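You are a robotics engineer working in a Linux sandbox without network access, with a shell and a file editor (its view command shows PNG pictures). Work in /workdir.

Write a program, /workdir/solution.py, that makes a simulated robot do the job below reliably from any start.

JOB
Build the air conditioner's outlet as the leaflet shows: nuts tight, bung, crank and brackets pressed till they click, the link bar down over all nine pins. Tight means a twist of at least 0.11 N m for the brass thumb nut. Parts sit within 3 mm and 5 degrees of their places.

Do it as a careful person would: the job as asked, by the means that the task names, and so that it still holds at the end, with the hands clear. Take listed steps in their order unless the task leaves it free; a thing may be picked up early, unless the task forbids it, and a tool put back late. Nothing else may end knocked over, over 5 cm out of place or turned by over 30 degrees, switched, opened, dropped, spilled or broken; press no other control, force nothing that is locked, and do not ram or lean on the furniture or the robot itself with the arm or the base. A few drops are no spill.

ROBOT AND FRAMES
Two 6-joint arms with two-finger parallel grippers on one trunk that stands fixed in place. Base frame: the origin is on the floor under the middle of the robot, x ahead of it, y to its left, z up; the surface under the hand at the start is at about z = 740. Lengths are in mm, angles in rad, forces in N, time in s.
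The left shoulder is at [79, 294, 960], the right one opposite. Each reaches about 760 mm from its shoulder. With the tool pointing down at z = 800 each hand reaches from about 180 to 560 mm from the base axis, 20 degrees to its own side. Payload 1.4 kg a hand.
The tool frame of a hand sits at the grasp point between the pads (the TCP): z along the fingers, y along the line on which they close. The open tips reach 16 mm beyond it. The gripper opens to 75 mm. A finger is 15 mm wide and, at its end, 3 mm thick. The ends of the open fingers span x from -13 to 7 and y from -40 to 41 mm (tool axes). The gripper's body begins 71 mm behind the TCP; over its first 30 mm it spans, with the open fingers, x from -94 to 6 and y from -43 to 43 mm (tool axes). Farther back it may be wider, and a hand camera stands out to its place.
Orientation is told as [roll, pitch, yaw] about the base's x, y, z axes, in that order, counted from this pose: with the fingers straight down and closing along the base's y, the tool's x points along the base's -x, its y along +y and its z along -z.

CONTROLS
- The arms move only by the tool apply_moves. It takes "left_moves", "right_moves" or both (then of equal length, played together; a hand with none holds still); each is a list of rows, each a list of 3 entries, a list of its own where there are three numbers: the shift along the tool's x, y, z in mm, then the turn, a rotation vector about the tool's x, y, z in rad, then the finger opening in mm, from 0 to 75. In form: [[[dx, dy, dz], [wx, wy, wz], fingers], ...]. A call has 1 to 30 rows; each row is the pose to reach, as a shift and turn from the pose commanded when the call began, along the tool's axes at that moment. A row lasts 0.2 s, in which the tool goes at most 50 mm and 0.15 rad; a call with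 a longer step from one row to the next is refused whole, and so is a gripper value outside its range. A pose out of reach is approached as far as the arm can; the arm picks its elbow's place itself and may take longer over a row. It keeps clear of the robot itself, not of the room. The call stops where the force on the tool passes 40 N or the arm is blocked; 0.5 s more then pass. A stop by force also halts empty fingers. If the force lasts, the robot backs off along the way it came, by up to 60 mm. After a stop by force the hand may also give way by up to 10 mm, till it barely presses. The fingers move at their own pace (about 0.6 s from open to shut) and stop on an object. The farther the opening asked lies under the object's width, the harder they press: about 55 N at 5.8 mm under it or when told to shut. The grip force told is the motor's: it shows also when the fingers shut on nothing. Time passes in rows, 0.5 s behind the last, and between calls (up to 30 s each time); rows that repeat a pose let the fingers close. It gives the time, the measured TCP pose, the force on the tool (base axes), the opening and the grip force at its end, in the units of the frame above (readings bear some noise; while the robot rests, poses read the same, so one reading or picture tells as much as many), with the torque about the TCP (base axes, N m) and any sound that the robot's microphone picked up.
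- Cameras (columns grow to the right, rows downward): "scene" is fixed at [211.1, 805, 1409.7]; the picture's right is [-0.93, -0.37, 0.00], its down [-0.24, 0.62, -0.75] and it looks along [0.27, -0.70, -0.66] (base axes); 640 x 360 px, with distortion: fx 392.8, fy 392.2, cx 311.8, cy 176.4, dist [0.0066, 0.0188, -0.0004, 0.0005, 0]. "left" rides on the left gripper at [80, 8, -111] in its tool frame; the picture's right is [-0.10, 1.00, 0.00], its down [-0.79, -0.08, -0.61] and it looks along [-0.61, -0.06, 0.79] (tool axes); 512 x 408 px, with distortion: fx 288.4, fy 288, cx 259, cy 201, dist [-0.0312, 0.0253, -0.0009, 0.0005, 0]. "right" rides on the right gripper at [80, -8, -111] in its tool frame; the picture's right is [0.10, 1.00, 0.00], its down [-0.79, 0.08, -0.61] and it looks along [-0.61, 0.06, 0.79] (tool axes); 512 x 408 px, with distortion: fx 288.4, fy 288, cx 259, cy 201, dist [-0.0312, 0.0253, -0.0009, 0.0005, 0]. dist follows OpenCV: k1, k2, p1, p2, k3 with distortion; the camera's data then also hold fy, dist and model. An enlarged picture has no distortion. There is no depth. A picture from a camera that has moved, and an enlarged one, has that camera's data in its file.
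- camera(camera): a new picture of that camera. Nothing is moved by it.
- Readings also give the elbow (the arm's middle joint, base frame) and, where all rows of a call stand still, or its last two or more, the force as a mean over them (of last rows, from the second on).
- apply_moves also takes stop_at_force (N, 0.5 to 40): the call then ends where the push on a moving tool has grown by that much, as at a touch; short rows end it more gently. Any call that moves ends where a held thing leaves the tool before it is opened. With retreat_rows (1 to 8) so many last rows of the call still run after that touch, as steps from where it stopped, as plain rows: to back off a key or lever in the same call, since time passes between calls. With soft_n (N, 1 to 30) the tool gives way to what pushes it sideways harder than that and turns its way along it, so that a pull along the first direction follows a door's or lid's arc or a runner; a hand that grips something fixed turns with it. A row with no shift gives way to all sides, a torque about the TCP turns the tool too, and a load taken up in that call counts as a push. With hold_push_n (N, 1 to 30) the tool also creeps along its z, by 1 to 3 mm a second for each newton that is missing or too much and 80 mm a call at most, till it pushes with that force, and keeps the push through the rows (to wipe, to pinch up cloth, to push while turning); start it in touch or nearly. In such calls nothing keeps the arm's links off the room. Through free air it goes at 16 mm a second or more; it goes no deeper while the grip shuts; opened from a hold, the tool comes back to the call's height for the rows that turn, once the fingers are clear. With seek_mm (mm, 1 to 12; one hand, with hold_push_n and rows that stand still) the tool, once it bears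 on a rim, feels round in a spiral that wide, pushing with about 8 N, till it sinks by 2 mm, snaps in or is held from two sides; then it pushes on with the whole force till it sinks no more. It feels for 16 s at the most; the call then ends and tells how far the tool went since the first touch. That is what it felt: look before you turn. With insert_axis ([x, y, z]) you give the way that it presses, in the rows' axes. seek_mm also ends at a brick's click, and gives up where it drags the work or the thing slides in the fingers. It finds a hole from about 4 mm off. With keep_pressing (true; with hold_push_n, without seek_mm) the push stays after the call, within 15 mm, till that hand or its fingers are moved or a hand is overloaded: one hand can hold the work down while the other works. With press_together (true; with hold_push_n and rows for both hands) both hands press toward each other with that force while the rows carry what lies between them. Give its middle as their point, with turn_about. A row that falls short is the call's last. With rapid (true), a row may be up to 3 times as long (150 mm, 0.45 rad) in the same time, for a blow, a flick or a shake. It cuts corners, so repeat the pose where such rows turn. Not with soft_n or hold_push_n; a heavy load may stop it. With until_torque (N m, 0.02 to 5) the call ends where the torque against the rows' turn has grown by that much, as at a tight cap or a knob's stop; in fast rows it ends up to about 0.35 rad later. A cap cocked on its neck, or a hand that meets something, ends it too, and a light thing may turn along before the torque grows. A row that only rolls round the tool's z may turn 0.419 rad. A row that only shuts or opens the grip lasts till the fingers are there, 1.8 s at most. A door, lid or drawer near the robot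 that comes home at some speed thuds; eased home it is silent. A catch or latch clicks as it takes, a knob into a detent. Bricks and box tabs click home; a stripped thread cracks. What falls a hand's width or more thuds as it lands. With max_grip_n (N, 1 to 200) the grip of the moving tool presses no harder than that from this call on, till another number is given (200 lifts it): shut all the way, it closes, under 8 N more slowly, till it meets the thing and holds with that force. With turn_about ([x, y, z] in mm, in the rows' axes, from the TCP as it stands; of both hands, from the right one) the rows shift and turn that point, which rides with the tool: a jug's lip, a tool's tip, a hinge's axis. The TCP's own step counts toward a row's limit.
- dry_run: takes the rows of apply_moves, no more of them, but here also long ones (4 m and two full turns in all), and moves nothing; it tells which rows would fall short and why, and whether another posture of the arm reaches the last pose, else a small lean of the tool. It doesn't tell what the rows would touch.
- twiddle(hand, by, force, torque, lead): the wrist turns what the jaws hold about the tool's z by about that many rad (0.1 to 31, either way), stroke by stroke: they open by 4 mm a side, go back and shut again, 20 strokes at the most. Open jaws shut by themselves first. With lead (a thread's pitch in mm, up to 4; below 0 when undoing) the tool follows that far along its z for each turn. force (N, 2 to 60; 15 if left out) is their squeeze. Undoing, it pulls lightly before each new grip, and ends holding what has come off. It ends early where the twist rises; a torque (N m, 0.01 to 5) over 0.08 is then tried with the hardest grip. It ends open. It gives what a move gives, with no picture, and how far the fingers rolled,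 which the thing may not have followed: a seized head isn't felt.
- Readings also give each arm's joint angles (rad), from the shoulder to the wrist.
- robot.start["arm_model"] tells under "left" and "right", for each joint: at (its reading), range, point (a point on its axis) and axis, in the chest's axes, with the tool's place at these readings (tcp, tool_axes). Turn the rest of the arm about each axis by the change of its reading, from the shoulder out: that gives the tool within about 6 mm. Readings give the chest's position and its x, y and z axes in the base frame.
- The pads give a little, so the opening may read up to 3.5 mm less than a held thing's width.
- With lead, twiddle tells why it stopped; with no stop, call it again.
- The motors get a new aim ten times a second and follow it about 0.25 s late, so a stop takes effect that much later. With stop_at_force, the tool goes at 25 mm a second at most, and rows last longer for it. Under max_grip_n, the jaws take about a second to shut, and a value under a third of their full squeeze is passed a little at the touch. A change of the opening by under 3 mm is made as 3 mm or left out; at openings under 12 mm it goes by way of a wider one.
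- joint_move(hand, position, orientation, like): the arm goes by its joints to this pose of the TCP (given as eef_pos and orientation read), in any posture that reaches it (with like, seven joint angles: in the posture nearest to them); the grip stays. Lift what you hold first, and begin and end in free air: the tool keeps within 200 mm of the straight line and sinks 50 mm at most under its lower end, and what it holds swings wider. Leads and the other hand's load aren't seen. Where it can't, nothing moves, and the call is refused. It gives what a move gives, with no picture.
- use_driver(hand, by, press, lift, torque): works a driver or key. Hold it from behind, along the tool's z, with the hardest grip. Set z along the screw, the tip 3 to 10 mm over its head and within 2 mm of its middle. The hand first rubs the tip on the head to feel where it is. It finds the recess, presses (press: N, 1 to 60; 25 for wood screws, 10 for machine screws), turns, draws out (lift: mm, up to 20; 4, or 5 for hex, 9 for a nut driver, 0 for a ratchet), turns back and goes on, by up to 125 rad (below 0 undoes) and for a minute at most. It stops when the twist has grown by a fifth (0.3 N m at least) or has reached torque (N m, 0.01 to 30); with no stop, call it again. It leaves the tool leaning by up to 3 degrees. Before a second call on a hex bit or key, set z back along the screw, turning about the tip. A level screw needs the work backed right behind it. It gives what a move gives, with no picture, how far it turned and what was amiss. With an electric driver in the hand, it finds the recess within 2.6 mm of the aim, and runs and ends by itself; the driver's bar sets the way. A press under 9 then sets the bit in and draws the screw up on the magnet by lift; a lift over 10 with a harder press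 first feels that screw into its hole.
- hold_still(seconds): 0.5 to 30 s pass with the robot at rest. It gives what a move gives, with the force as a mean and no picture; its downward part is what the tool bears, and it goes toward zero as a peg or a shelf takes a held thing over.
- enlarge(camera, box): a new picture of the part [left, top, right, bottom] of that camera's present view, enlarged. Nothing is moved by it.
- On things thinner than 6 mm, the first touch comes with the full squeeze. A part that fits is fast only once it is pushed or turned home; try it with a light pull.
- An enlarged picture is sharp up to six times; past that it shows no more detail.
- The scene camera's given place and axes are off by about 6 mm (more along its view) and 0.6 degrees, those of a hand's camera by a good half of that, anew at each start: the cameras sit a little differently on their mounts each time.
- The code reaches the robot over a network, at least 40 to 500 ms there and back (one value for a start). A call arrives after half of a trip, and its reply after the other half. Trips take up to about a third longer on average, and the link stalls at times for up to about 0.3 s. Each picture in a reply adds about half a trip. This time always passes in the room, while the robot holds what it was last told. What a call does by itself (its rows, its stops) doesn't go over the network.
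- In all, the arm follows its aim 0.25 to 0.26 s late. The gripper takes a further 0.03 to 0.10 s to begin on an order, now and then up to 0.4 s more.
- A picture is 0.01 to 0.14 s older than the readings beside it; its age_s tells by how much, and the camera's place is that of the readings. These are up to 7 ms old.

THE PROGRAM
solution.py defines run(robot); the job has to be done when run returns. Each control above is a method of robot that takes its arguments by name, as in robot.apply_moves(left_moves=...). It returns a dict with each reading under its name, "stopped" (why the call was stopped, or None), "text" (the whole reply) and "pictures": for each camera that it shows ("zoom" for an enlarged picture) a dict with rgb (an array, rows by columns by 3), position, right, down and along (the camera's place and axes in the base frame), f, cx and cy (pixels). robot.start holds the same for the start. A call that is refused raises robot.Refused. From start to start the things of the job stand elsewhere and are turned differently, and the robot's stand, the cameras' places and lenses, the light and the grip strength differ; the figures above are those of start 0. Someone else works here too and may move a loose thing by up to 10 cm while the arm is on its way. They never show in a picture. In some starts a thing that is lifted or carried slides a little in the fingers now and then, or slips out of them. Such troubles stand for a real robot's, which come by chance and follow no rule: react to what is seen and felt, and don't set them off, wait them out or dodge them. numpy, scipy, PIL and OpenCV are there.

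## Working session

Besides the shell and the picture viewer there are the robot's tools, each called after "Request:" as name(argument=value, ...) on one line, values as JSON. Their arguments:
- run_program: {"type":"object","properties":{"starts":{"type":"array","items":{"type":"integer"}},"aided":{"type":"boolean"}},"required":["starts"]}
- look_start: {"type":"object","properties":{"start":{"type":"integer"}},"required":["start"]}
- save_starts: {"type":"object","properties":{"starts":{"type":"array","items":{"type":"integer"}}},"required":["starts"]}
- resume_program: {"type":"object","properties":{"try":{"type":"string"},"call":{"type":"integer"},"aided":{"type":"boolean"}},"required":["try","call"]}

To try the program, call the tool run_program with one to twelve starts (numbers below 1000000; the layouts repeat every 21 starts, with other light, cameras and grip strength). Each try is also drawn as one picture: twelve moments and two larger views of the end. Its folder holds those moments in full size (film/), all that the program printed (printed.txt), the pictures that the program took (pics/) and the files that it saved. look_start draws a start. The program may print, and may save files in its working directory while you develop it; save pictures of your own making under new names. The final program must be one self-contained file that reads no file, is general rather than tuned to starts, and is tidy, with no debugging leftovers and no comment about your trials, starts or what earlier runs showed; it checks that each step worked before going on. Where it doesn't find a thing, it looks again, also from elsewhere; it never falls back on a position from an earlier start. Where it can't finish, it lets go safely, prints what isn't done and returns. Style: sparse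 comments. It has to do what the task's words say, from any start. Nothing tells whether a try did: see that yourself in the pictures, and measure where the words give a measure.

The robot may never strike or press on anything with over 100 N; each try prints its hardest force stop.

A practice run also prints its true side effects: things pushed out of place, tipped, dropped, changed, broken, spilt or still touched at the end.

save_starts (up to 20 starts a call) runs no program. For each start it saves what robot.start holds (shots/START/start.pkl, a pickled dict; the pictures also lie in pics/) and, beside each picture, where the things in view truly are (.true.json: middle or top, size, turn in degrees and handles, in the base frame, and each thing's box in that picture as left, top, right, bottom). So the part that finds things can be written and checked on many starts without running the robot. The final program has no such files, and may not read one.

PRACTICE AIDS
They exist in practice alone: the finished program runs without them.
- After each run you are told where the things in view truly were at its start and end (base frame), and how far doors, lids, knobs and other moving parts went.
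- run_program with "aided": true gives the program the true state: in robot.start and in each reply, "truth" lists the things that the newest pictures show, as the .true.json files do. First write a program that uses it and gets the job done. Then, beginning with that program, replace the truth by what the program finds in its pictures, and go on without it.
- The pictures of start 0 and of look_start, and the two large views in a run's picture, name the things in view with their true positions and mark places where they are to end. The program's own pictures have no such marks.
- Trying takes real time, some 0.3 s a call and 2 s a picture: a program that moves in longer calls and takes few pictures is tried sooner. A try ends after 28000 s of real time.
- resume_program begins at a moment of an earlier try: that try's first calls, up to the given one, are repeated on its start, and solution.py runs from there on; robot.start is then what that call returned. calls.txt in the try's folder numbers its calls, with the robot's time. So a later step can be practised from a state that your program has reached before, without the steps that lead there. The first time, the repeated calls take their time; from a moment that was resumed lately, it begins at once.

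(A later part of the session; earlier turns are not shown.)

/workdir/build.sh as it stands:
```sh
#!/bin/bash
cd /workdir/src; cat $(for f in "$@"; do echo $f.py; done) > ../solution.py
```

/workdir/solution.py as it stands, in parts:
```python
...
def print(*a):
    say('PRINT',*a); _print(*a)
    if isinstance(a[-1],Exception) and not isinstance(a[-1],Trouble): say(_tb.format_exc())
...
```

Request:
run_program(starts=[170,171])

```text
start 170: the program ran to its end; ended at 1352 s after 653 calls; force stops 0; side effects: none; picture: runs/047_start170/film.png
truly, at the start (base frame, mm): air outlet base middle [692.0, 9.0, 759.0], turned -88.0 degrees; vane middle [386.0, 426.0, 774.0], turned 165.0 degrees; vane middle [525.0, 424.0, 774.0], turned -178.0 degrees; vane middle [507.0, 312.0, 778.0], turned -90.0 degrees; vane middle [376.0, 169.0, 774.0], turned -1.0 degrees; vane middle [588.0, 457.0, 774.0], turned -145.0 degrees; vane middle [587.0, 268.0, 778.0], turned -90.0 degrees; vane middle [736.0, 374.0, 774.0], turned -29.0 degrees; vane middle [600.0, 390.0, 774.0], turned -94.0 degrees; swing motor middle [371.0, -322.0, 755.0], turned -103.0 degrees; link bar middle [446.0, 32.0, 763.0], turned -99.0 degrees; louvre middle [518.0, 20.0, 763.0], turned -99.0 degrees; drain bung middle [370.0, -388.0, 749.0], turned 72.0 degrees; brass thumb nut middle [711.0, -373.0, 747.0], turned -154.0 degrees; brass thumb nut middle [427.0, -233.0, 747.0], turned 8.0 degrees; louvre bracket middle [753.0, -269.0, 746.0], turned 0.0 degrees
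truly, at the end (base frame, mm): air outlet base middle [603.0, 27.0, 759.0], turned -95.0 degrees; vane middle [386.0, 426.0, 774.0], turned 165.0 degrees; vane middle [525.0, 424.0, 774.0], turned -178.0 degrees; vane middle [507.0, 312.0, 778.0], turned -90.0 degrees; vane middle [376.0, 169.0, 774.0], turned -1.0 degrees; vane middle [588.0, 457.0, 774.0], turned -145.0 degrees; vane middle [587.0, 268.0, 778.0], turned -90.0 degrees; vane middle [736.0, 374.0, 774.0], turned -29.0 degrees; vane middle [600.0, 390.0, 774.0], turned -94.0 degrees; swing motor middle [602.0, -133.0, 759.0], turned -95.0 degrees; link bar middle [427.0, 27.0, 763.0], turned -94.0 degrees; louvre middle [500.0, 22.0, 763.0], turned -94.0 degrees; drain bung middle [370.0, -388.0, 749.0], turned 72.0 degrees; brass thumb nut middle [600.0, -158.0, 770.0], turned 47.0 degrees; brass thumb nut middle [605.0, -106.0, 770.0], turned -123.0 degrees; louvre bracket middle [753.0, -269.0, 746.0], turned 0.0 degrees
again: the fingers did not close on the nut
again: the nut does not sit in its place
again: the nut is not where it seemed to be
stopped: 'NoneType' object has no attribute 'seat'
not done: bung
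not done: crank
not done: vane
not done: vane
not done: vane
not done: vane
not done: vane
not done: vane
not done: vane
not done: vane
not done: link bar
not done: bracket
not done: bracket
not done: louvre

start 171: the program ran to its end; ended at 1440 s after 642 calls; force stops 0; side effects: none; picture: runs/047_start171/film.png
truly, at the start (base frame, mm): air outlet base middle [575.0, -40.0, 759.0], turned -94.0 degrees; vane middle [292.0, 194.0, 774.0], turned -140.0 degrees; vane middle [313.0, 90.0, 774.0], turned 6.0 degrees; vane middle [755.0, 256.0, 774.0], turned -5.0 degrees; vane middle [706.0, 58.0, 774.0], turned 5.0 degrees; vane middle [377.0, 409.0, 774.0], turned 122.0 degrees; vane middle [442.0, 355.0, 774.0], turned 31.0 degrees; vane middle [706.0, 130.0, 774.0], turned 138.0 degrees; vane middle [510.0, 352.0, 774.0], turned -61.0 degrees; swing motor middle [704.0, -170.0, 755.0], turned -70.0 degrees; link bar middle [366.0, -50.0, 763.0], turned -90.0 degrees; louvre middle [439.0, -50.0, 763.0], turned -90.0 degrees; drain bung middle [356.0, -435.0, 749.0], turned 20.0 degrees; brass thumb nut middle [329.0, -150.0, 747.0], turned -83.0 degrees; brass thumb nut middle [507.0, -401.0, 749.0], turned 1.0 degrees; louvre bracket middle [782.0, -372.0, 746.0], turned -141.0 degrees
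truly, at the end (base frame, mm): air outlet base middle [543.0, -37.0, 759.0], turned -96.0 degrees; vane middle [292.0, 194.0, 774.0], turned -140.0 degrees; vane middle [313.0, 90.0, 774.0], turned 6.0 degrees; vane middle [755.0, 256.0, 774.0], turned -5.0 degrees; vane middle [706.0, 58.0, 774.0], turned 5.0 degrees; vane middle [377.0, 409.0, 774.0], turned 122.0 degrees; vane middle [442.0, 355.0, 774.0], turned 31.0 degrees; vane middle [706.0, 130.0, 774.0], turned 138.0 degrees; vane middle [510.0, 352.0, 774.0], turned -61.0 degrees; swing motor middle [539.0, -195.0, 759.0], turned -96.0 degrees; link bar middle [361.0, -48.0, 763.0], turned -92.0 degrees; louvre middle [434.0, -50.0, 763.0], turned -92.0 degrees; drain bung middle [356.0, -435.0, 749.0], turned 20.0 degrees; brass thumb nut middle [541.0, -170.0, 770.0], turned -10.0 degrees; brass thumb nut middle [535.0, -221.0, 770.0], turned -124.0 degrees; louvre bracket middle [782.0, -372.0, 746.0], turned -141.0 degrees
again: the fingers did not close on the nut
again: the nut does not sit in its place
again: the nut is not where it seemed to be
stopped: 'NoneType' object has no attribute 'seat'
not done: bung
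not done: crank
not done: vane
not done: vane
not done: vane
not done: vane
not done: vane
not done: vane
not done: vane
not done: vane
not done: link bar
not done: bracket
not done: bracket
not done: louvre
```

```bash
cd /workdir; for s in 170 171; do grep -E "INJECT|PRINT again|FITTED|0.18|search" runs/047_start$s/out.txt | cut -c1-140; done; cp -r src src_048; python /tmp/wrap.py -v; ./build.sh kin see parts belief arm scene plan job; python /tmp/unused.py; python -c "
import ast;ast.parse(open('/workdir/solution.py').read())"; wc solution.py; grep -n -i -E "open\(|pickle|truth|debug|trial|start [0-9]|run [0-9]" solution.py; cp solution.py final_048.py
```

```text
 283 c137 FITTED motor base [607.    4.3 739.5] y-92 t0
 330 c168 INJECT
 391 c188 INJECTED
 414 c202 PRINT again: the fingers did not close on the nut
 426 c213 PRINT again: the nut does not sit in its place
 445 c225 PRINT again: the nut is not where it seemed to be
 445 c225  search nut
 609 c305    turn {'until_torque': 0.09} True 20 F [-6.4 -3.3  6.2] M [0.03, 0.18, 0.08] w 18.0 16.2 yaw-52
 862 c414    turn {'until_torque': 0.18} True 9 F [-1.6 -0.5 13.5] M [0.1, -0.13, 0.21] w 17.7 53.0 yaw74
 887 c431    turn {'until_torque': 0.18} False 11 F [-10.5  -1.7   1.4] M [0.19, -0.11, -0.04] w 17.7 53.9 yaw80
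 892 c435     v157 see base 0.90/186 s2 [-0.8 -1.3  0.2  0.  -0.1  0.2] 
 892 c435 FITTED nut base [602.7  18.1 739.4] y-95 t0
1314 c631    turn {'until_torque': 0.18} True 9 F [ 7.   1.5 10.8] M [-0.06, 0.1, 0.28] w 17.7 56.0 yaw34
1339 c647    turn {'until_torque': 0.18} True 11 F [ 3.7 -0.5 14.2] M [0.06, -0.04, 0.31] w 17.4 58.4 yaw68
1345 c651 FITTED nut base [607.1  27.4 739.4] y-95 t0
 144 c61     ! r F [7.2 0.6 0.3] M [0.15, 0.18, 0.01] z763.4 w 21.6
 348 c152     v67 see base 0.90/182 s1 [ 0.2  0.   0.2  0.1 -0.  -0.1] 
 348 c152 FITTED motor base [543.4 -41.6 739.7] y-95 t0
 442 c202 INJECT
 505 c221 INJECTED
 527 c233 PRINT again: the fingers did not close on the nut
 542 c244 PRINT again: the nut does not sit in its place
 565 c256 PRINT again: the nut is not where it seemed to be
 565 c256  search nut
 741 c337    turn {'until_torque': 0.09} True 26 F [9.2 3.  0.4] M [0.03, 0.18, 0.06] w 18.1 15.7 yaw-77
 812 c363    turn {'until_torque': 0.09} True 26 F [9.1 2.6 0.5] M [-0.06, 0.18, 0.08] w 18.1 17.0 yaw-77
 923 c405    turn {'until_torque': 0.18} False 9 F [-1.2  0.   3.3] M [-0.03, 0.11, 0.0] w 18.3 53.5 yaw94
 928 c409 FITTED nut base [542.6 -42.4 739.6] y-96 t0
 928 c409  search nut
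1354 c588    turn {'until_torque': 0.18} True 9 F [ 3.4  1.7 16. ] M [0.03, 0.12, 0.27] w 17.6 52.9 yaw78
1377 c603    turn {'until_torque': 0.18} True 11 F [-3.6 -0.4 10.9] M [-0.13, -0.02, 0.04] w 17.6 47.5 yaw82
1404 c619    turn {'until_torque': 0.18} True 13 F [-4.7 -0.1 11.7] M [-0.04, -0.21, 0.15] w 17.6 46.7 yaw79
1429 c636    turn {'until_torque': 0.18} False 9 F [3.5 0.6 3.4] M [0.04, -0.05, -0.08] w 17.4 56.0 yaw78
1434 c640 FITTED nut base [543.  -39.1 739.5] y-97 t0
attrs never read set()
  3144  19935 158163 solution.py
846:    def trial(self):
950:                with self.trial():
1265:            with self.belief.trial():
1285:            with self.belief.trial():
1333:                with self.belief.trial():
1631:            with self.belief.trial():
2071:        with self.belief.trial():
2662:            with self.belief.trial():
```

Request:
run_program(starts=[175,176,177,178,179,180,181,182,183,184,185,186])

```text
start 175: the program ran to its end; ended at 3158 s after 1644 calls; force stops 0; side effects: none; picture: runs/048_start175/film.png
truly, at the start (base frame, mm): air outlet base middle [568.0, -46.0, 759.0], turned -87.0 degrees; vane middle [404.0, 324.0, 774.0], turned 67.0 degrees; vane middle [667.0, 47.0, 774.0], turned -178.0 degrees; vane middle [457.0, 262.0, 778.0], turned -90.0 degrees; vane middle [313.0, -6.0, 774.0], turned 141.0 degrees; vane middle [689.0, 326.0, 774.0], turned -106.0 degrees; vane middle [295.0, 60.0, 774.0], turned 58.0 degrees; vane middle [576.0, 351.0, 774.0], turned 130.0 degrees; vane middle [617.0, 218.0, 778.0], turned -90.0 degrees; swing motor middle [309.0, -191.0, 755.0], turned 97.0 degrees; link bar middle [366.0, -50.0, 763.0], turned -90.0 degrees; louvre middle [439.0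, -50.0, 763.0], turned -90.0 degrees; drain bung middle [445.0, -424.0, 749.0], turned 169.0 degrees; brass thumb nut middle [435.0, -279.0, 749.0], turned 178.0 degrees; brass thumb nut middle [685.0, -258.0, 747.0], turned -151.0 degrees; louvre bracket middle [322.0, -360.0, 746.0], turned 53.0 degrees
truly, at the end (base frame, mm): air outlet base middle [531.0, -48.0, 759.0], turned -86.0 degrees; vane middle [543.0, -62.0, 778.0], turned -86.0 degrees; vane middle [537.0, 18.0, 778.0], turned -86.0 degrees; vane middle [535.0, 58.0, 777.0], turned -86.0 degrees; vane middle [532.0, 98.0, 778.0], turned -86.0 degrees; vane middle [546.0, -102.0, 778.0], turned -86.0 degrees; vane middle [548.0, -142.0, 778.0], turned -86.0 degrees; vane middle [540.0, -22.0, 778.0], turned -86.0 degrees; vane middle [530.0, 137.0, 777.0], turned -86.0 degrees; swing motor middle [555.0, -204.0, 759.0], turned -86.0 degrees; link bar middle [560.0, -32.0, 805.0], turned -86.0 degrees; louvre middle [492.0, -51.0, 771.0], turned -86.0 degrees; drain bung middle [571.0, -25.0, 754.0], turned 97.0 degrees; brass thumb nut middle [552.0, -179.0, 770.0], turned 120.0 degrees; brass thumb nut middle [556.0, -230.0, 770.0], turned 124.0 degrees; louvre bracket middle [479.0, 144.0, 762.0], turned 94.0 degrees
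again: the nut is not where it seemed to be
again: the nut does not lie as it did
again: the fingers did not close on the nut
again: the crank is not where it seemed to be
again: the crank is not where it seemed to be

start 176: the program ran to its end; ended at 2415 s after 1287 calls; force stops 0; side effects: none; picture: runs/048_start176/film.png
truly, at the start (base frame, mm): air outlet base middle [472.0, 30.0, 759.0], turned -88.0 degrees; vane middle [272.0, 462.0, 774.0], turned -134.0 degrees; vane middle [217.0, 97.0, 774.0], turned 12.0 degrees; vane middle [582.0, 216.0, 774.0], turned -162.0 degrees; vane middle [342.0, 466.0, 774.0], turned -168.0 degrees; vane middle [604.0, 457.0, 774.0], turned -149.0 degrees; vane middle [535.0, 457.0, 774.0], turned -161.0 degrees; vane middle [215.0, 218.0, 774.0], turned -11.0 degrees; vane middle [610.0, 360.0, 774.0], turned 152.0 degrees; swing motor middle [234.0, -189.0, 755.0], turned 165.0 degrees; link bar middle [266.0, 50.0, 763.0], turned -90.0 degrees; louvre middle [339.0, 50.0, 763.0], turned -90.0 degrees; drain bung middle [570.0, -57.0, 749.0], turned -141.0 degrees; brass thumb nut middle [587.0, -8.0, 747.0], turned -6.0 degrees; brass thumb nut middle [471.0, -210.0, 762.0], turned -104.0 degrees; louvre bracket middle [240.0, -349.0, 746.0], turned 114.0 degrees
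truly, at the end (base frame, mm): air outlet base middle [470.0, 29.0, 759.0], turned -90.0 degrees; vane middle [480.0, 214.0, 778.0], turned -89.0 degrees; vane middle [481.0, 94.0, 778.0], turned -90.0 degrees; vane middle [481.0, 174.0, 778.0], turned -90.0 degrees; vane middle [482.0, 14.0, 778.0], turned -89.0 degrees; vane middle [481.0, 134.0, 778.0], turned -90.0 degrees; vane middle [482.0, -26.0, 778.0], turned -90.0 degrees; vane middle [481.0, 54.0, 778.0], turned -90.0 degrees; link bar middle [501.0, 42.0, 805.0], turned -90.0 degrees; louvre middle [432.0, 29.0, 771.0], turned -90.0 degrees; drain bung middle [512.0, 49.0, 754.0], turned -94.0 degrees; louvre bracket middle [430.0, 224.0, 762.0], turned 90.0 degrees; temperature rocker middle [353.0, -656.0, 752.0], turned -90.0 degrees; back shell middle [429.0, -562.0, 748.0], turned -93.0 degrees; vane block middle [399.0, 340.0, 747.0], turned -90.0 degrees; cover plate middle [464.0, 652.0, 745.0], turned -90.0 degrees
again: the bung does not sit in its place
again: the vane has slipped out of the fingers

start 177: the program ran to its end; ended at 2003 s after 1150 calls; force stops 0; side effects: none; picture: runs/048_start177/film.png
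truly, at the start (base frame, mm): air outlet base middle [509.0, 117.0, 759.0], turned -90.0 degrees; vane middle [510.0, 530.0, 774.0], turned -155.0 degrees; vane middle [435.0, 524.0, 774.0], turned -8.0 degrees; vane middle [355.0, 547.0, 774.0], turned 132.0 degrees; vane middle [694.0, 414.0, 774.0], turned -8.0 degrees; vane middle [488.0, 416.0, 778.0], turned -91.0 degrees; vane middle [588.0, 510.0, 774.0], turned -103.0 degrees; vane middle [568.0, 414.0, 778.0], turned -91.0 degrees; vane middle [567.0, 370.0, 778.0], turned -91.0 degrees; swing motor middle [674.0, -161.0, 755.0], turned -125.0 degrees; link bar middle [287.0, 71.0, 763.0], turned -92.0 degrees; louvre middle [360.0, 69.0, 763.0], turned -92.0 degrees; drain bung middle [251.0, -218.0, 749.0], turned 37.0 degrees; brass thumb nut middle [620.0, -40.0, 747.0], turned 145.0 degrees; brass thumb nut middle [532.0, -310.0, 747.0], turned 175.0 degrees; louvre bracket middle [475.0, -123.0, 746.0], turned 177.0 degrees
truly, at the end (base frame, mm): air outlet base middle [510.0, 115.0, 759.0], turned -90.0 degrees; vane middle [521.0, 100.0, 778.0], turned -90.0 degrees; vane middle [523.0, 300.0, 778.0], turned -90.0 degrees; vane middle [521.0, 60.0, 778.0], turned -91.0 degrees; vane middle [521.0, 140.0, 778.0], turned -88.0 degrees; vane middle [522.0, 180.0, 778.0], turned -91.0 degrees; vane middle [520.0, 20.0, 778.0], turned -91.0 degrees; vane middle [522.0, 260.0, 778.0], turned -91.0 degrees; vane middle [522.0, 220.0, 778.0], turned -91.0 degrees; swing motor middle [522.0, -44.0, 759.0], turned -90.0 degrees; link bar middle [541.0, 128.0, 805.0], turned -90.0 degrees; louvre middle [470.0, 114.0, 771.0], turned -90.0 degrees; drain bung middle [552.0, 135.0, 754.0], turned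 94.0 degrees; brass thumb nut middle [522.0, -17.0, 770.0], turned 81.0 degrees; louvre bracket middle [472.0, 310.0, 762.0], turned 90.0 degrees; crank middle [530.0, -44.0, 788.0], turned -90.0 degrees
again: the motor has slipped out of the fingers

start 178: the program ran to its end; ended at 2198 s after 1117 calls; force stops 0; side effects: none; picture: runs/048_start178/film.png
truly, at the start (base frame, mm): air outlet base middle [469.0, -39.0, 759.0], turned -90.0 degrees; vane middle [394.0, 402.0, 774.0], turned 81.0 degrees; vane middle [263.0, 365.0, 774.0], turned 18.0 degrees; vane middle [220.0, 133.0, 774.0], turned -170.0 degrees; vane middle [357.0, 218.0, 778.0], turned -90.0 degrees; vane middle [335.0, 366.0, 774.0], turned -173.0 degrees; vane middle [396.0, 331.0, 774.0], turned -151.0 degrees; vane middle [581.0, 225.0, 774.0], turned 9.0 degrees; vane middle [642.0, 359.0, 774.0], turned -86.0 degrees; swing motor middle [421.0, -342.0, 759.0], turned -85.0 degrees; link bar middle [271.0, -48.0, 763.0], turned -88.0 degrees; louvre middle [344.0, -45.0, 763.0], turned -88.0 degrees; drain bung middle [322.0, -438.0, 749.0], turned -94.0 degrees; brass thumb nut middle [242.0, -399.0, 762.0], turned 65.0 degrees; brass thumb nut middle [368.0, -368.0, 762.0], turned 89.0 degrees; louvre bracket middle [611.0, -365.0, 746.0], turned -177.0 degrees
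truly, at the end (base frame, mm): air outlet base middle [472.0, -37.0, 759.0], turned -90.0 degrees; vane middle [484.0, -12.0, 778.0], turned -90.0 degrees; vane middle [484.0, 148.0, 777.0], turned -90.0 degrees; vane middle [484.0, 28.0, 778.0], turned -90.0 degrees; vane middle [484.0, 107.0, 778.0], turned -90.0 degrees; vane middle [484.0, 68.0, 778.0], turned -90.0 degrees; vane middle [484.0, -53.0, 778.0], turned -90.0 degrees; vane middle [484.0, -93.0, 778.0], turned -90.0 degrees; swing motor middle [485.0, -196.0, 759.0], turned -90.0 degrees; link bar middle [502.0, -24.0, 805.0], turned -90.0 degrees; louvre middle [434.0, -37.0, 771.0], turned -90.0 degrees; drain bung middle [514.0, -17.0, 754.0], turned 162.0 degrees; brass thumb nut middle [485.0, -221.0, 770.0], turned -35.0 degrees; louvre bracket middle [433.0, -232.0, 762.0], turned 90.0 degrees; louvre bracket middle [434.0, 158.0, 762.0], turned 89.0 degrees; regulator knob middle [258.0, 492.0, 757.0], turned -90.0 degrees

start 179: the program ran to its end; ended at 1959 s after 1086 calls; force stops 0; side effects: none; picture: runs/048_start179/film.png
truly, at the start (base frame, mm): air outlet base middle [470.0, 51.0, 759.0], turned -92.0 degrees; vane middle [249.0, 351.0, 778.0], turned -89.0 degrees; vane middle [372.0, 468.0, 774.0], turned -176.0 degrees; vane middle [568.0, 466.0, 774.0], turned -78.0 degrees; vane middle [268.0, 465.0, 774.0], turned 40.0 degrees; vane middle [409.0, 354.0, 778.0], turned -89.0 degrees; vane middle [582.0, 362.0, 774.0], turned -126.0 degrees; vane middle [575.0, 161.0, 774.0], turned -5.0 degrees; vane middle [320.0, 449.0, 774.0], turned -167.0 degrees; swing motor middle [219.0, -309.0, 755.0], turned -162.0 degrees; link bar middle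 [265.0, 35.0, 763.0], turned -89.0 degrees; louvre middle [338.0, 36.0, 763.0], turned -89.0 degrees; drain bung middle [213.0, -231.0, 749.0], turned 1.0 degrees; brass thumb nut middle [394.0, -350.0, 747.0], turned -176.0 degrees; brass thumb nut middle [208.0, -100.0, 747.0], turned -100.0 degrees; louvre bracket middle [608.0, -306.0, 746.0], turned 99.0 degrees
truly, at the end (base frame, mm): air outlet base middle [469.0, 48.0, 759.0], turned -93.0 degrees; vane middle [479.0, 33.0, 778.0], turned -93.0 degrees; vane middle [481.0, 73.0, 778.0], turned -93.0 degrees; vane middle [475.0, -47.0, 778.0], turned -93.0 degrees; vane middle [485.0, 153.0, 777.0], turned -93.0 degrees; vane middle [483.0, 113.0, 778.0], turned -93.0 degrees; vane middle [477.0, -7.0, 778.0], turned -93.0 degrees; swing motor middle [473.0, -110.0, 759.0], turned -93.0 degrees; link bar middle [499.0, 60.0, 805.0], turned -93.0 degrees; louvre middle [430.0, 50.0, 771.0], turned -93.0 degrees; drain bung middle [512.0, 66.0, 755.0], turned 42.0 degrees; brass thumb nut middle [475.0, -84.0, 770.0], turned 94.0 degrees; brass thumb nut middle [473.0, -136.0, 770.0], turned -17.0 degrees; louvre bracket middle [439.0, 245.0, 762.0], turned 87.0 degrees; crank middle [481.0, -110.0, 788.0], turned -93.0 degrees; regulator knob middle [258.0, 592.0, 757.0], turned -90.0 degrees

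start 180: the program ran to its end; ended at 2431 s after 1314 calls; force stops 0; side effects: none; picture: runs/048_start180/film.png
truly, at the start (base frame, mm): air outlet base middle [539.0, 119.0, 759.0], turned -89.0 degrees; vane middle [242.0, 278.0, 774.0], turned -27.0 degrees; vane middle [231.0, 141.0, 774.0], turned -157.0 degrees; vane middle [357.0, 412.0, 778.0], turned -90.0 degrees; vane middle [600.0, 372.0, 774.0], turned 168.0 degrees; vane middle [454.0, 471.0, 774.0], turned 49.0 degrees; vane middle [283.0, 513.0, 774.0], turned -111.0 degrees; vane middle [641.0, 441.0, 774.0], turned -17.0 degrees; vane middle [695.0, 420.0, 774.0], turned 156.0 degrees; swing motor middle [686.0, -253.0, 755.0], turned -77.0 degrees; link bar middle [324.0, 102.0, 763.0], turned -94.0 degrees; louvre middle [397.0, 97.0, 763.0], turned -94.0 degrees; drain bung middle [592.0, -278.0, 749.0], turned 50.0 degrees; brass thumb nut middle [542.0, -150.0, 762.0], turned 3.0 degrees; brass thumb nut middle [350.0, -304.0, 747.0], turned -1.0 degrees; louvre bracket middle [248.0, -280.0, 746.0], turned -1.0 degrees
truly, at the end (base frame, mm): air outlet base middle [509.0, 112.0, 759.0], turned -91.0 degrees; vane middle [521.0, 218.0, 778.0], turned -91.0 degrees; vane middle [522.0, 258.0, 778.0], turned -91.0 degrees; vane middle [521.0, 177.0, 778.0], turned -90.0 degrees; vane middle [521.0, 97.0, 778.0], turned -90.0 degrees; vane middle [520.0, 18.0, 778.0], turned -90.0 degrees; vane middle [522.0, 298.0, 778.0], turned -91.0 degrees; vane middle [520.0, 58.0, 778.0], turned -90.0 degrees; vane middle [521.0, 137.0, 778.0], turned -90.0 degrees; swing motor middle [521.0, -45.0, 759.0], turned -91.0 degrees; link bar middle [540.0, 125.0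, 805.0], turned -90.0 degrees; louvre middle [470.0, 114.0, 771.0], turned -91.0 degrees; drain bung middle [551.0, 132.0, 754.0], turned -178.0 degrees; brass thumb nut middle [521.0, -20.0, 770.0], turned 148.0 degrees; brass thumb nut middle [520.0, -72.0, 770.0], turned -94.0 degrees; louvre bracket middle [468.0, -82.0, 762.0], turned -91.0 degrees
again: the vane does not get to its place as it is held
again: the vane does not lie as it did
again: the link bar does not sit in its place

start 181: the program ran to its end; ended at 2019 s after 1113 calls; force stops 0; side effects: none; picture: runs/048_start181/film.png
truly, at the start (base frame, mm): air outlet base middle [504.0, -15.0, 759.0], turned -90.0 degrees; vane middle [316.0, 434.0, 774.0], turned -170.0 degrees; vane middle [261.0, 322.0, 774.0], turned -18.0 degrees; vane middle [407.0, 312.0, 778.0], turned -90.0 degrees; vane middle [261.0, 211.0, 774.0], turned 102.0 degrees; vane middle [697.0, 333.0, 774.0], turned -127.0 degrees; vane middle [506.0, 399.0, 774.0], turned 108.0 degrees; vane middle [361.0, 405.0, 774.0], turned 159.0 degrees; vane middle [631.0, 76.0, 774.0], turned -6.0 degrees; swing motor middle [716.0, -298.0, 755.0], turned 60.0 degrees; link bar middle [313.0, 20.0, 763.0], turned -90.0 degrees; louvre middle [386.0, 20.0, 763.0], turned -90.0 degrees; drain bung middle [636.0, -237.0, 749.0], turned -63.0 degrees; brass thumb nut middle [541.0, -386.0, 747.0], turned 122.0 degrees; brass thumb nut middle [273.0, -307.0, 747.0], turned -42.0 degrees; louvre bracket middle [257.0, -165.0, 746.0], turned 132.0 degrees
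truly, at the end (base frame, mm): air outlet base middle [508.0, -17.0, 759.0], turned -90.0 degrees; vane middle [518.0, 168.0, 778.0], turned -90.0 degrees; vane middle [519.0, 127.0, 778.0], turned -90.0 degrees; vane middle [519.0, 88.0, 778.0], turned -90.0 degrees; vane middle [520.0, -33.0, 778.0], turned -88.0 degrees; vane middle [520.0, -112.0, 778.0], turned -90.0 degrees; vane middle [519.0, -72.0, 778.0], turned -91.0 degrees; vane middle [519.0, 8.0, 778.0], turned -89.0 degrees; vane middle [519.0, 47.0, 778.0], turned -90.0 degrees; swing motor middle [522.0, -176.0, 759.0], turned -90.0 degrees; link bar middle [539.0, -4.0, 805.0], turned -90.0 degrees; louvre middle [469.0, -18.0, 771.0], turned -90.0 degrees; drain bung middle [550.0, 3.0, 754.0], turned -123.0 degrees; brass thumb nut middle [521.0, -149.0, 770.0], turned -74.0 degrees; louvre bracket middle [468.0, 178.0, 762.0], turned 90.0 degrees; louvre bracket middle [470.0, -212.0, 762.0], turned -90.0 degrees
again: the vane does not get to its place as it is held

start 182: the program ran to its end; ended at 2734 s after 1235 calls; force stops 0; side effects: none; picture: runs/048_start182/film.png
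truly, at the start (base frame, mm): air outlet base middle [526.0, 100.0, 759.0], turned -90.0 degrees; vane middle [262.0, 274.0, 774.0], turned 24.0 degrees; vane middle [259.0, 179.0, 774.0], turned 37.0 degrees; vane middle [300.0, 399.0, 774.0], turned 178.0 degrees; vane middle [379.0, 468.0, 774.0], turned 72.0 degrees; vane middle [532.0, 545.0, 774.0], turned 22.0 degrees; vane middle [522.0, 358.0, 778.0], turned -88.0 degrees; vane middle [619.0, 522.0, 774.0], turned -59.0 degrees; vane middle [602.0, 361.0, 778.0], turned -88.0 degrees; swing motor middle [554.0, -187.0, 759.0], turned -91.0 degrees; link bar middle [316.0, 100.0, 763.0], turned -90.0 degrees; louvre middle [389.0, 100.0, 763.0], turned -90.0 degrees; drain bung middle [389.0, -281.0, 749.0], turned 122.0 degrees; brass thumb nut middle [584.0, -279.0, 747.0], turned 157.0 degrees; brass thumb nut middle [472.0, -283.0, 747.0], turned 138.0 degrees; louvre bracket middle [626.0, 71.0, 746.0], turned 40.0 degrees
truly, at the end (base frame, mm): air outlet base middle [519.0, 96.0, 759.0], turned -92.0 degrees; vane middle [531.0, 121.0, 778.0], turned -92.0 degrees; vane middle [527.0, 1.0, 778.0], turned -92.0 degrees; vane middle [535.0, 240.0, 777.0], turned -92.0 degrees; vane middle [528.0, 41.0, 778.0], turned -91.0 degrees; vane middle [530.0, 81.0, 778.0], turned -90.0 degrees; vane middle [532.0, 160.0, 778.0], turned -92.0 degrees; vane middle [537.0, 281.0, 777.0], turned -92.0 degrees; vane middle [534.0, 201.0, 778.0], turned -92.0 degrees; swing motor middle [526.0, -62.0, 759.0], turned -92.0 degrees; link bar middle [550.0, 108.0, 805.0], turned -92.0 degrees; louvre middle [480.0, 97.0, 771.0], turned -92.0 degrees; drain bung middle [562.0, 114.0, 754.0], turned -76.0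 degrees; brass thumb nut middle [527.0, -36.0, 770.0], turned 152.0 degrees; brass thumb nut middle [525.0, -88.0, 770.0], turned 30.0 degrees; louvre bracket middle [487.0, 292.0, 762.0], turned 88.0 degrees

start 183: the program ran to its end; ended at 2569 s after 1221 calls; force stops 0; side effects: none; picture: runs/048_start183/film.png
truly, at the start (base frame, mm): air outlet base middle [576.0, 100.0, 759.0], turned -90.0 degrees; vane middle [458.0, 514.0, 774.0], turned 17.0 degrees; vane middle [345.0, 365.0, 778.0], turned -93.0 degrees; vane middle [673.0, 251.0, 774.0], turned 15.0 degrees; vane middle [425.0, 362.0, 778.0], turned -93.0 degrees; vane middle [677.0, 411.0, 774.0], turned 2.0 degrees; vane middle [375.0, 565.0, 774.0], turned -132.0 degrees; vane middle [615.0, 520.0, 774.0], turned 118.0 degrees; vane middle [381.0, 496.0, 774.0], turned -44.0 degrees; swing motor middle [341.0, -299.0, 755.0], turned 81.0 degrees; link bar middle [382.0, 102.0, 763.0], turned -93.0 degrees; louvre middle [455.0, 99.0, 763.0], turned -93.0 degrees; drain bung middle [506.0, -292.0, 749.0], turned 153.0 degrees; brass thumb nut middle [418.0, -296.0, 747.0], turned -29.0 degrees; brass thumb nut middle [710.0, -224.0, 747.0], turned 157.0 degrees; louvre bracket middle [349.0, -118.0, 746.0], turned 36.0 degrees
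truly, at the end (base frame, mm): air outlet base middle [541.0, 99.0, 759.0], turned -90.0 degrees; vane middle [551.0, 284.0, 778.0], turned -90.0 degrees; vane middle [551.0, 244.0, 777.0], turned -90.0 degrees; vane middle [552.0, 164.0, 777.0], turned -89.0 degrees; vane middle [551.0, 204.0, 778.0], turned -90.0 degrees; vane middle [553.0, 84.0, 778.0], turned -88.0 degrees; vane middle [552.0, 44.0, 778.0], turned -90.0 degrees; vane middle [552.0, 124.0, 778.0], turned -91.0 degrees; vane middle [552.0, 4.0, 778.0], turned -91.0 degrees; swing motor middle [555.0, -59.0, 759.0], turned -90.0 degrees; link bar middle [571.0, 112.0, 805.0], turned -90.0 degrees; louvre middle [502.0, 99.0, 771.0], turned -90.0 degrees; drain bung middle [582.0, 119.0, 754.0], turned -90.0 degrees; brass thumb nut middle [554.0, -33.0, 770.0], turned -49.0 degrees; brass thumb nut middle [554.0, -85.0, 770.0], turned 104.0 degrees; louvre bracket middle [501.0, 294.0, 762.0], turned 90.0 degrees

start 184: the program ran to its end; ended at 2161 s after 1153 calls; force stops 0; side effects: none; picture: runs/048_start184/film.png
truly, at the start (base frame, mm): air outlet base middle [516.0, 69.0, 759.0], turned -90.0 degrees; vane middle [252.0, 58.0, 774.0], turned 6.0 degrees; vane middle [319.0, 480.0, 774.0], turned 120.0 degrees; vane middle [407.0, 362.0, 778.0], turned -90.0 degrees; vane middle [382.0, 450.0, 774.0], turned 173.0 degrees; vane middle [472.0, 469.0, 774.0], turned -154.0 degrees; vane middle [487.0, 318.0, 778.0], turned -90.0 degrees; vane middle [660.0, 398.0, 774.0], turned -12.0 degrees; vane middle [667.0, 463.0, 774.0], turned 44.0 degrees; swing motor middle [365.0, -329.0, 755.0], turned -71.0 degrees; link bar middle [317.0, 69.0, 763.0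], turned -90.0 degrees; louvre middle [390.0, 69.0, 763.0], turned -90.0 degrees; drain bung middle [444.0, -169.0, 749.0], turned -124.0 degrees; brass thumb nut middle [653.0, -284.0, 747.0], turned -17.0 degrees; brass thumb nut middle [484.0, -215.0, 762.0], turned -157.0 degrees; louvre bracket middle [718.0, -299.0, 746.0], turned 138.0 degrees
truly, at the end (base frame, mm): air outlet base middle [513.0, 73.0, 759.0], turned -91.0 degrees; vane middle [523.0, -22.0, 778.0], turned -91.0 degrees; vane middle [527.0, 257.0, 777.0], turned -91.0 degrees; vane middle [525.0, 178.0, 778.0], turned -91.0 degrees; vane middle [525.0, 57.0, 778.0], turned -89.0 degrees; vane middle [526.0, 218.0, 777.0], turned -90.0 degrees; vane middle [525.0, 138.0, 778.0], turned -91.0 degrees; vane middle [523.0, 18.0, 778.0], turned -91.0 degrees; vane middle [524.0, 98.0, 778.0], turned -90.0 degrees; swing motor middle [524.0, -85.0, 759.0], turned -90.0 degrees; link bar middle [543.0, 86.0, 805.0], turned -91.0 degrees; louvre middle [474.0, 72.0, 771.0], turned -91.0 degrees; drain bung middle [555.0, 92.0, 754.0], turned -93.0 degrees; brass thumb nut middle [524.0, -111.0, 770.0], turned -100.0 degrees; brass thumb nut middle [524.0, -59.0, 770.0], turned -28.0 degrees; louvre bracket middle [471.0, -122.0, 762.0], turned -91.0 degrees

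start 185: the program ran to its end; ended at 2895 s after 1527 calls; force stops 0; side effects: none; picture: runs/048_start185/film.png
truly, at the start (base frame, mm): air outlet base middle [576.0, 100.0, 759.0], turned -90.0 degrees; vane middle [312.0, 403.0, 774.0], turned 171.0 degrees; vane middle [509.0, 514.0, 774.0], turned -29.0 degrees; vane middle [318.0, 238.0, 774.0], turned 172.0 degrees; vane middle [466.0, 353.0, 778.0], turned -92.0 degrees; vane middle [409.0, 519.0, 774.0], turned 155.0 degrees; vane middle [669.0, 508.0, 774.0], turned -91.0 degrees; vane middle [739.0, 417.0, 774.0], turned -126.0 degrees; vane middle [326.0, 470.0, 774.0], turned 38.0 degrees; swing motor middle [489.0, -269.0, 755.0], turned -154.0 degrees; link bar middle [376.0, 95.0, 763.0], turned -88.0 degrees; louvre middle [449.0, 98.0, 763.0], turned -88.0 degrees; drain bung middle [694.0, -271.0, 749.0], turned -155.0 degrees; brass thumb nut middle [424.0, -236.0, 762.0], turned -87.0 degrees; louvre bracket middle [327.0, -152.0, 746.0], turned -21.0 degrees; louvre bracket middle [473.0, -119.0, 746.0], turned 30.0 degrees
truly, at the end (base frame, mm): air outlet base middle [557.0, 93.0, 759.0], turned -92.0 degrees; vane middle [566.0, -3.0, 778.0], turned -92.0 degrees; vane middle [570.0, 158.0, 778.0], turned -92.0 degrees; vane middle [568.0, 77.0, 778.0], turned -92.0 degrees; vane middle [567.0, 38.0, 778.0], turned -92.0 degrees; vane middle [569.0, 118.0, 778.0], turned -92.0 degrees; swing motor middle [567.0, -66.0, 759.0], turned -92.0 degrees; link bar middle [588.0, 105.0, 805.0], turned -91.0 degrees; louvre middle [518.0, 93.0, 771.0], turned -91.0 degrees; drain bung middle [600.0, 112.0, 754.0], turned -66.0 degrees; brass thumb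 nut middle [567.0, -40.0, 770.0], turned -174.0 degrees; brass thumb nut middle [565.0, -92.0, 770.0], turned -64.0 degrees; louvre bracket middle [513.0, -101.0, 762.0], turned -91.0 degrees; crank middle [574.0, -66.0, 788.0], turned -91.0 degrees; regulator knob middle [358.0, 642.0, 757.0], turned -90.0 degrees; fuse cap middle [400.0, 642.0, 759.0], turned -90.0 degrees
again: the link bar does not sit in its place
again: the link bar does not go in

start 186: the program ran to its end; ended at 1817 s after 1042 calls; force stops 0; side effects: none; picture: runs/048_start186/film.png
truly, at the start (base frame, mm): air outlet base middle [476.0, 100.0, 759.0], turned -90.0 degrees; vane middle [297.0, 408.0, 778.0], turned -94.0 degrees; vane middle [294.0, 364.0, 778.0], turned -94.0 degrees; vane middle [666.0, 516.0, 774.0], turned 65.0 degrees; vane middle [228.0, 292.0, 774.0], turned 8.0 degrees; vane middle [574.0, 246.0, 774.0], turned -37.0 degrees; vane middle [227.0, 442.0, 774.0], turned -28.0 degrees; vane middle [430.0, 502.0, 774.0], turned 33.0 degrees; vane middle [342.0, 500.0, 774.0], turned -140.0 degrees; swing motor middle [373.0, -288.0, 755.0], turned 178.0 degrees; link bar middle [266.0, 100.0, 763.0], turned -90.0 degrees; louvre middle [339.0, 100.0, 763.0], turned -90.0 degrees; drain bung middle [214.0, 78.0, 749.0], turned 73.0 degrees; brass thumb nut middle [314.0, -286.0, 747.0], turned 133.0 degrees; brass thumb nut middle [386.0, -67.0, 747.0], turned 125.0 degrees; louvre bracket middle [488.0, -278.0, 746.0], turned 178.0 degrees
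truly, at the end (base frame, mm): air outlet base middle [474.0, 101.0, 759.0], turned -91.0 degrees; vane middle [487.0, 246.0, 778.0], turned -93.0 degrees; vane middle [486.0, 206.0, 778.0], turned -92.0 degrees; vane middle [485.0, 126.0, 778.0], turned -91.0 degrees; vane middle [485.0, 85.0, 778.0], turned -88.0 degrees; vane middle [486.0, 166.0, 778.0], turned -92.0 degrees; vane middle [484.0, 46.0, 778.0], turned -92.0 degrees; vane middle [488.0, 286.0, 778.0], turned -92.0 degrees; vane middle [484.0, 6.0, 778.0], turned -93.0 degrees; swing motor middle [484.0, -58.0, 759.0], turned -91.0 degrees; link bar middle [504.0, 114.0, 805.0], turned -91.0 degrees; louvre middle [435.0, 100.0, 771.0], turned -91.0 degrees; drain bung middle [516.0, 120.0, 754.0], turned -16.0 degrees; brass thumb nut middle [484.0, -83.0, 770.0], turned 48.0 degrees; brass thumb nut middle [485.0, -31.0, 770.0], turned 42.0 degrees; louvre bracket middle [432.0, -93.0, 762.0], turned -91.0 degrees
```

```bash
cd /workdir; cmp solution.py final_048.py && echo same; cat /tmp/ends.py; head -c 900 /tmp/ends044.txt; ls runs/048_start176 runs/048_start176/film; python -c "
from PIL import Image; print(Image.open('runs/048_start176/film.png').size)"
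```

```text
same
import sys,numpy as np
for l in open(sys.argv[1]):
    s,rest=l.split(' ',1); P=[p.split() for p in rest.strip().split('|')]
    b=np.array(P[0][1:],float); V=np.array([p[1:3] for p in P if p[0]=='v'],float)
    d=np.linalg.svd(V-V.mean(0))[2][0]; a=np.degrees(np.arctan2(d[1],d[0])); a=b[2]+(a-b[2]+90)%180-90
    c,sn=np.cos(np.radians(a)),np.sin(np.radians(a)); R=np.array([[c,sn],[-sn,c]])
    out=[]
    for p in P[1:]:
        q=R@(np.array(p[1:3],float)-b[:2]); y=(float(p[3])-a+90)%180-90
        if p[0]!='v': out.append('%s %.1f,%.1f'%(p[0],*q))
    vy=[(float(p[3])-a+90)%180-90 for p in P if p[0]=='v']; vq=np.array([R@(v-b[:2]) for v in V])
    print(s,'yaw%.1f'%a,'vane yaw %.1f..%.1f'%(min(vy),max(vy)),'dx %.1f'%np.mean((vq[:,0]+25+20)%40-20),'y %.1f'%vq[:,1].mean(),'|',' '.join(out))
151 base 508 -66 90|v 497 -11 90|v 495 -252 90|v 496 -52 90|v 497 28 90|v 495 -171 89|v 496 -131 90|v 496 -91 90|motor 496 92 89|bar 477 -80 90|louvre 547 -67 90|bung 466 -86 0|nut 496 118 0|nut 496 66 0|br 545 -262 90|br 548 128 90
152 base 500 60 -97|v 534 242 -97|v 514 83 -99|v 500 -36 -98|v 529 203 -98|v 509 44 -97|v 505 4 -97|v 524 163 -98|v 519 123 -98|bar 532 69 -97|louvre 461 62 -97|bung 544 75 0|nut 497 -73 0|nut 490 -124 0|br 484 258 83|crank 501 -100 -97
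153 base 502 -20 -90|v 514 125 -90|v 514 -75 -90|v 514 165 -89|v 513 -115 -90|v 514 -35 -90|v 514 45 -90|v 514 85 -90|v 514 5 -90|motor 514 -178 -90|bar 532 -6 -90|louvre 464 -19 -90|bung 544 -1 0|nut 515 -152 0|nut 514 -204 0|br 464 175 89
154 base 534 -48 -86|v 546 -62 -87|v 540 18 -87|v 537 58 -87|v 534 98 -87|v 549 -102 -86|v 552 -142 -87|v 543 -22 -87|v 532 138 -87|motor 559 -205 -86|bar 563 -33 -86|louvre 495 -52 -86|bunruns/048_start176:
calls.txt
film
film.png
pics
printed.txt
solution.py

runs/048_start176/film:
00_0s.png
01_55s.png
02_140s.png
03_217s.png
04_336s.png
05_536s.png
06_864s.png
07_1070s.png
08_1323s.png
09_1642s.png
10_2023s.png
11_2415s.png
(1280, 1000)
```

```bash
cd /workdir; cat > /tmp/ends048.txt <<'E'
175 base 531 -48 -86|v 543 -62 -86|v 537 18 -86|v 535 58 -86|v 532 98 -86|v 546 -102 -86|v 548 -142 -86|v 540 -22 -86|v 530 137 -86|motor 555 -204 -86|bar 560 -32 -86|louvre 492 -51 -86|bung 571 -25 0|nut 552 -179 0|nut 556 -230 0|br 479 144 94
176 base 470 29 -90|v 480 214 -89|v 481 94 -90|v 481 174 -90|v 482 14 -89|v 481 134 -90|v 482 -26 -90|v 481 54 -90|bar 501 42 -90|louvre 432 29 -90|bung 512 49 0|br 430 224 90
177 base 510 115 -90|v 521 100 -90|v 523 300 -90|v 521 60 -91|v 521 140 -88|v 522 180 -91|v 520 20 -91|v 522 260 -91|v 522 220 -91|motor 522 -44 -90|bar 541 128 -90|louvre 470 114 -90|bung 552 135 0|nut 522 -17 0|br 472 310 90|crank 530 -44 -90
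178 base 472 -37 -90|v 484 -12 -90|v 484 148 -90|v 484 28 -90|v 484 107 -90|v 484 68 -90|v 484 -53 -90|v 484 -93 -90|motor 485 -196 -90|bar 502 -24 -90|louvre 434 -37 -90|bung 514 -17 0|nut 485 -221 0|br 433 -232 90|br 434 158 89
179 base 469 48 -93|v 479 33 -93|v 481 73 -93|v 475 -47 -93|v 485 153 -93|v 483 113 -93|v 477 -7 -93|motor 473 -110 -93|bar 499 60 -93|louvre 430 50 -93|bung 512 66 0|nut 475 -84 0|nut 473 -136 0|br 439 245 87|crank 481 -110 -93
180 base 509 112 -91|v 521 218 -91|v 522 258 -91|v 521 177 -90|v 521 97 -90|v 520 18 -90|v 522 298 -91|v 520 58 -90|v 521 137 -90|motor 521 -45 -91|bar 540 125 -90|louvre 470 114 -91|bung 551 132 0|nut 521 -20 0|nut 520 -72 0|br 468 -82 -91
181 base 508 -17 -90|v 518 168 -90|v 519 127 -90|v 519 88 -90|v 520 -33 -88|v 520 -112 -90|v 519 -72 -91|v 519 8 -89|v 519 47 -90|motor 522 -176 -90|bar 539 -4 -90|louvre 469 -18 -90|bung 550 3 0|nut 521 -149 0|br 468 178 90|br 470 -212 -90
182 base 519 96 -92|v 531 121 -92|v 527 1 -92|v 535 240 -92|v 528 41 -91|v 530 81 -90|v 532 160 -92|v 537 281 -92|v 534 201 -92|motor 526 -62 -92|bar 550 108 -92|louvre 480 97 -92|bung 562 114 0|nut 527 -36 0|nut 525 -88 0|br 487 292 88
183 base 541 99 -90|v 551 284 -90|v 551 244 -90|v 552 164 -89|v 551 204 -90|v 553 84 -88|v 552 44 -90|v 552 124 -91|v 552 4 -91|motor 555 -59 -90|bar 571 112 -90|louvre 502 99 -90|bung 582 119 0|nut 554 -33 0|nut 554 -85 0|br 501 294 90
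184 base 513 73 -91|v 523 -22 -91|v 527 257 -91|v 525 178 -91|v 525 57 -89|v 526 218 -90|v 525 138 -91|v 523 18 -91|v 524 98 -90|motor 524 -85 -90|bar 543 86 -91|louvre 474 72 -91|bung 555 92 0|nut 524 -111 0|nut 524 -59 0|br 471 -122 -91
185 base 557 93 -92|v 566 -3 -92|v 570 158 -92|v 568 77 -92|v 567 38 -92|v 569 118 -92|motor 567 -66 -92|bar 588 105 -91|louvre 518 93 -91|bung 600 112 0|nut 567 -40 0|nut 565 -92 0|br 513 -101 -91|crank 574 -66 -91
186 base 474 101 -91|v 487 246 -93|v 486 206 -92|v 485 126 -91|v 485 85 -88|v 486 166 -92|v 484 46 -92|v 488 286 -92|v 484 6 -93|motor 484 -58 -91|bar 504 114 -91|louvre 435 100 -91|bung 516 120 0|nut 484 -83 0|nut 485 -31 0|br 432 -93 -91
E
python /tmp/ends.py /tmp/ends048.txt; for s in $(seq 175 186); do echo $s $(grep -c . runs/048_start$s/printed.txt) $(grep -c -E "not done|stopped" runs/048_start$s/printed.txt); done
```

```text
175 yaw-86.2 vane yaw 0.2..0.2 dx -0.3 y 10.9 | motor 157.2,13.6 bar -14.0,30.0 louvre 0.4,-39.1 bung -20.3,41.4 nut 132.1,12.3 nut 183.3,12.9 br -195.0,-39.1
176 yaw-89.6 vane yaw -0.4..0.6 dx 0.1 y 11.6 | bar -12.8,31.1 louvre -0.3,-38.0 bung -19.7,42.1 br -195.3,-38.6
177 yaw-90.5 vane yaw -0.5..2.5 dx -0.1 y 11.1 | motor 158.9,13.4 bar -13.3,30.9 louvre 1.4,-40.0 bung -20.4,41.8 nut 131.9,13.2 br -194.7,-39.7 crank 158.8,21.4
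178 yaw-90.0 vane yaw 0.0..0.0 dx 0.4 y 12.0 | motor 159.0,13.0 bar -13.0,30.0 louvre -0.0,-38.0 bung -20.0,42.0 nut 184.0,13.0 br 195.0,-39.0 br -195.0,-38.0
179 yaw-92.9 vane yaw -0.1..-0.1 dx -0.5 y 10.7 | motor 157.6,11.9 bar -13.5,29.4 louvre -0.0,-39.1 bung -20.1,42.0 nut 131.5,12.6 nut 183.6,13.2 br -195.3,-39.8 crank 157.2,19.9
180 yaw-90.4 vane yaw -0.6..0.4 dx -0.7 y 11.7 | motor 156.9,13.1 bar -13.2,30.9 louvre -1.7,-39.0 bung -20.3,41.9 nut 131.9,12.9 nut 183.9,12.3 br 194.3,-39.6
181 yaw-89.7 vane yaw -1.3..1.7 dx 0.4 y 11.4 | motor 159.1,13.2 bar -12.8,31.1 louvre 0.8,-39.0 bung -19.8,42.1 nut 132.1,12.3 br -195.2,-39.0 br 194.8,-39.0
182 yaw-92.0 vane yaw 0.0..2.0 dx -0.2 y 11.2 | motor 157.7,12.6 bar -13.1,30.6 louvre 0.4,-39.0 bung -19.5,42.3 nut 131.6,12.6 nut 183.7,12.5 br -194.8,-38.9
183 yaw-89.7 vane yaw -1.3..1.7 dx 0.1 y 11.0 | motor 158.1,13.2 bar -12.8,30.1 louvre -0.2,-39.0 bung -19.8,41.1 nut 132.1,12.3 nut 184.1,12.0 br -195.2,-39.0
184 yaw-90.7 vane yaw -0.3..1.7 dx 0.1 y 11.2 | motor 157.8,13.1 bar -13.4,29.8 louvre 1.5,-39.0 bung -19.5,41.7 nut 183.8,13.4 nut 131.8,12.7 br 195.5,-39.4
185 yaw-91.4 vane yaw -0.6..-0.6 dx 0.1 y 11.4 | motor 158.7,14.0 bar -12.8,30.7 louvre 1.0,-39.0 bung -20.1,42.5 nut 132.7,13.3 nut 184.7,12.6 br 195.0,-39.2 crank 158.5,20.9
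186 yaw-90.8 vane yaw -2.2..2.8 dx -0.0 y 11.0 | motor 158.8,12.2 bar -13.4,29.8 louvre 1.5,-39.0 bung -19.6,41.7 nut 183.8,12.6 nut 131.8,12.8 br 194.6,-39.3
175 5 0
176 2 0
177 1 0
178 0 0
179 0 0
180 3 0
181 1 0
182 0 0
183 0 0
184 0 0
185 2 0
186 0 0
```

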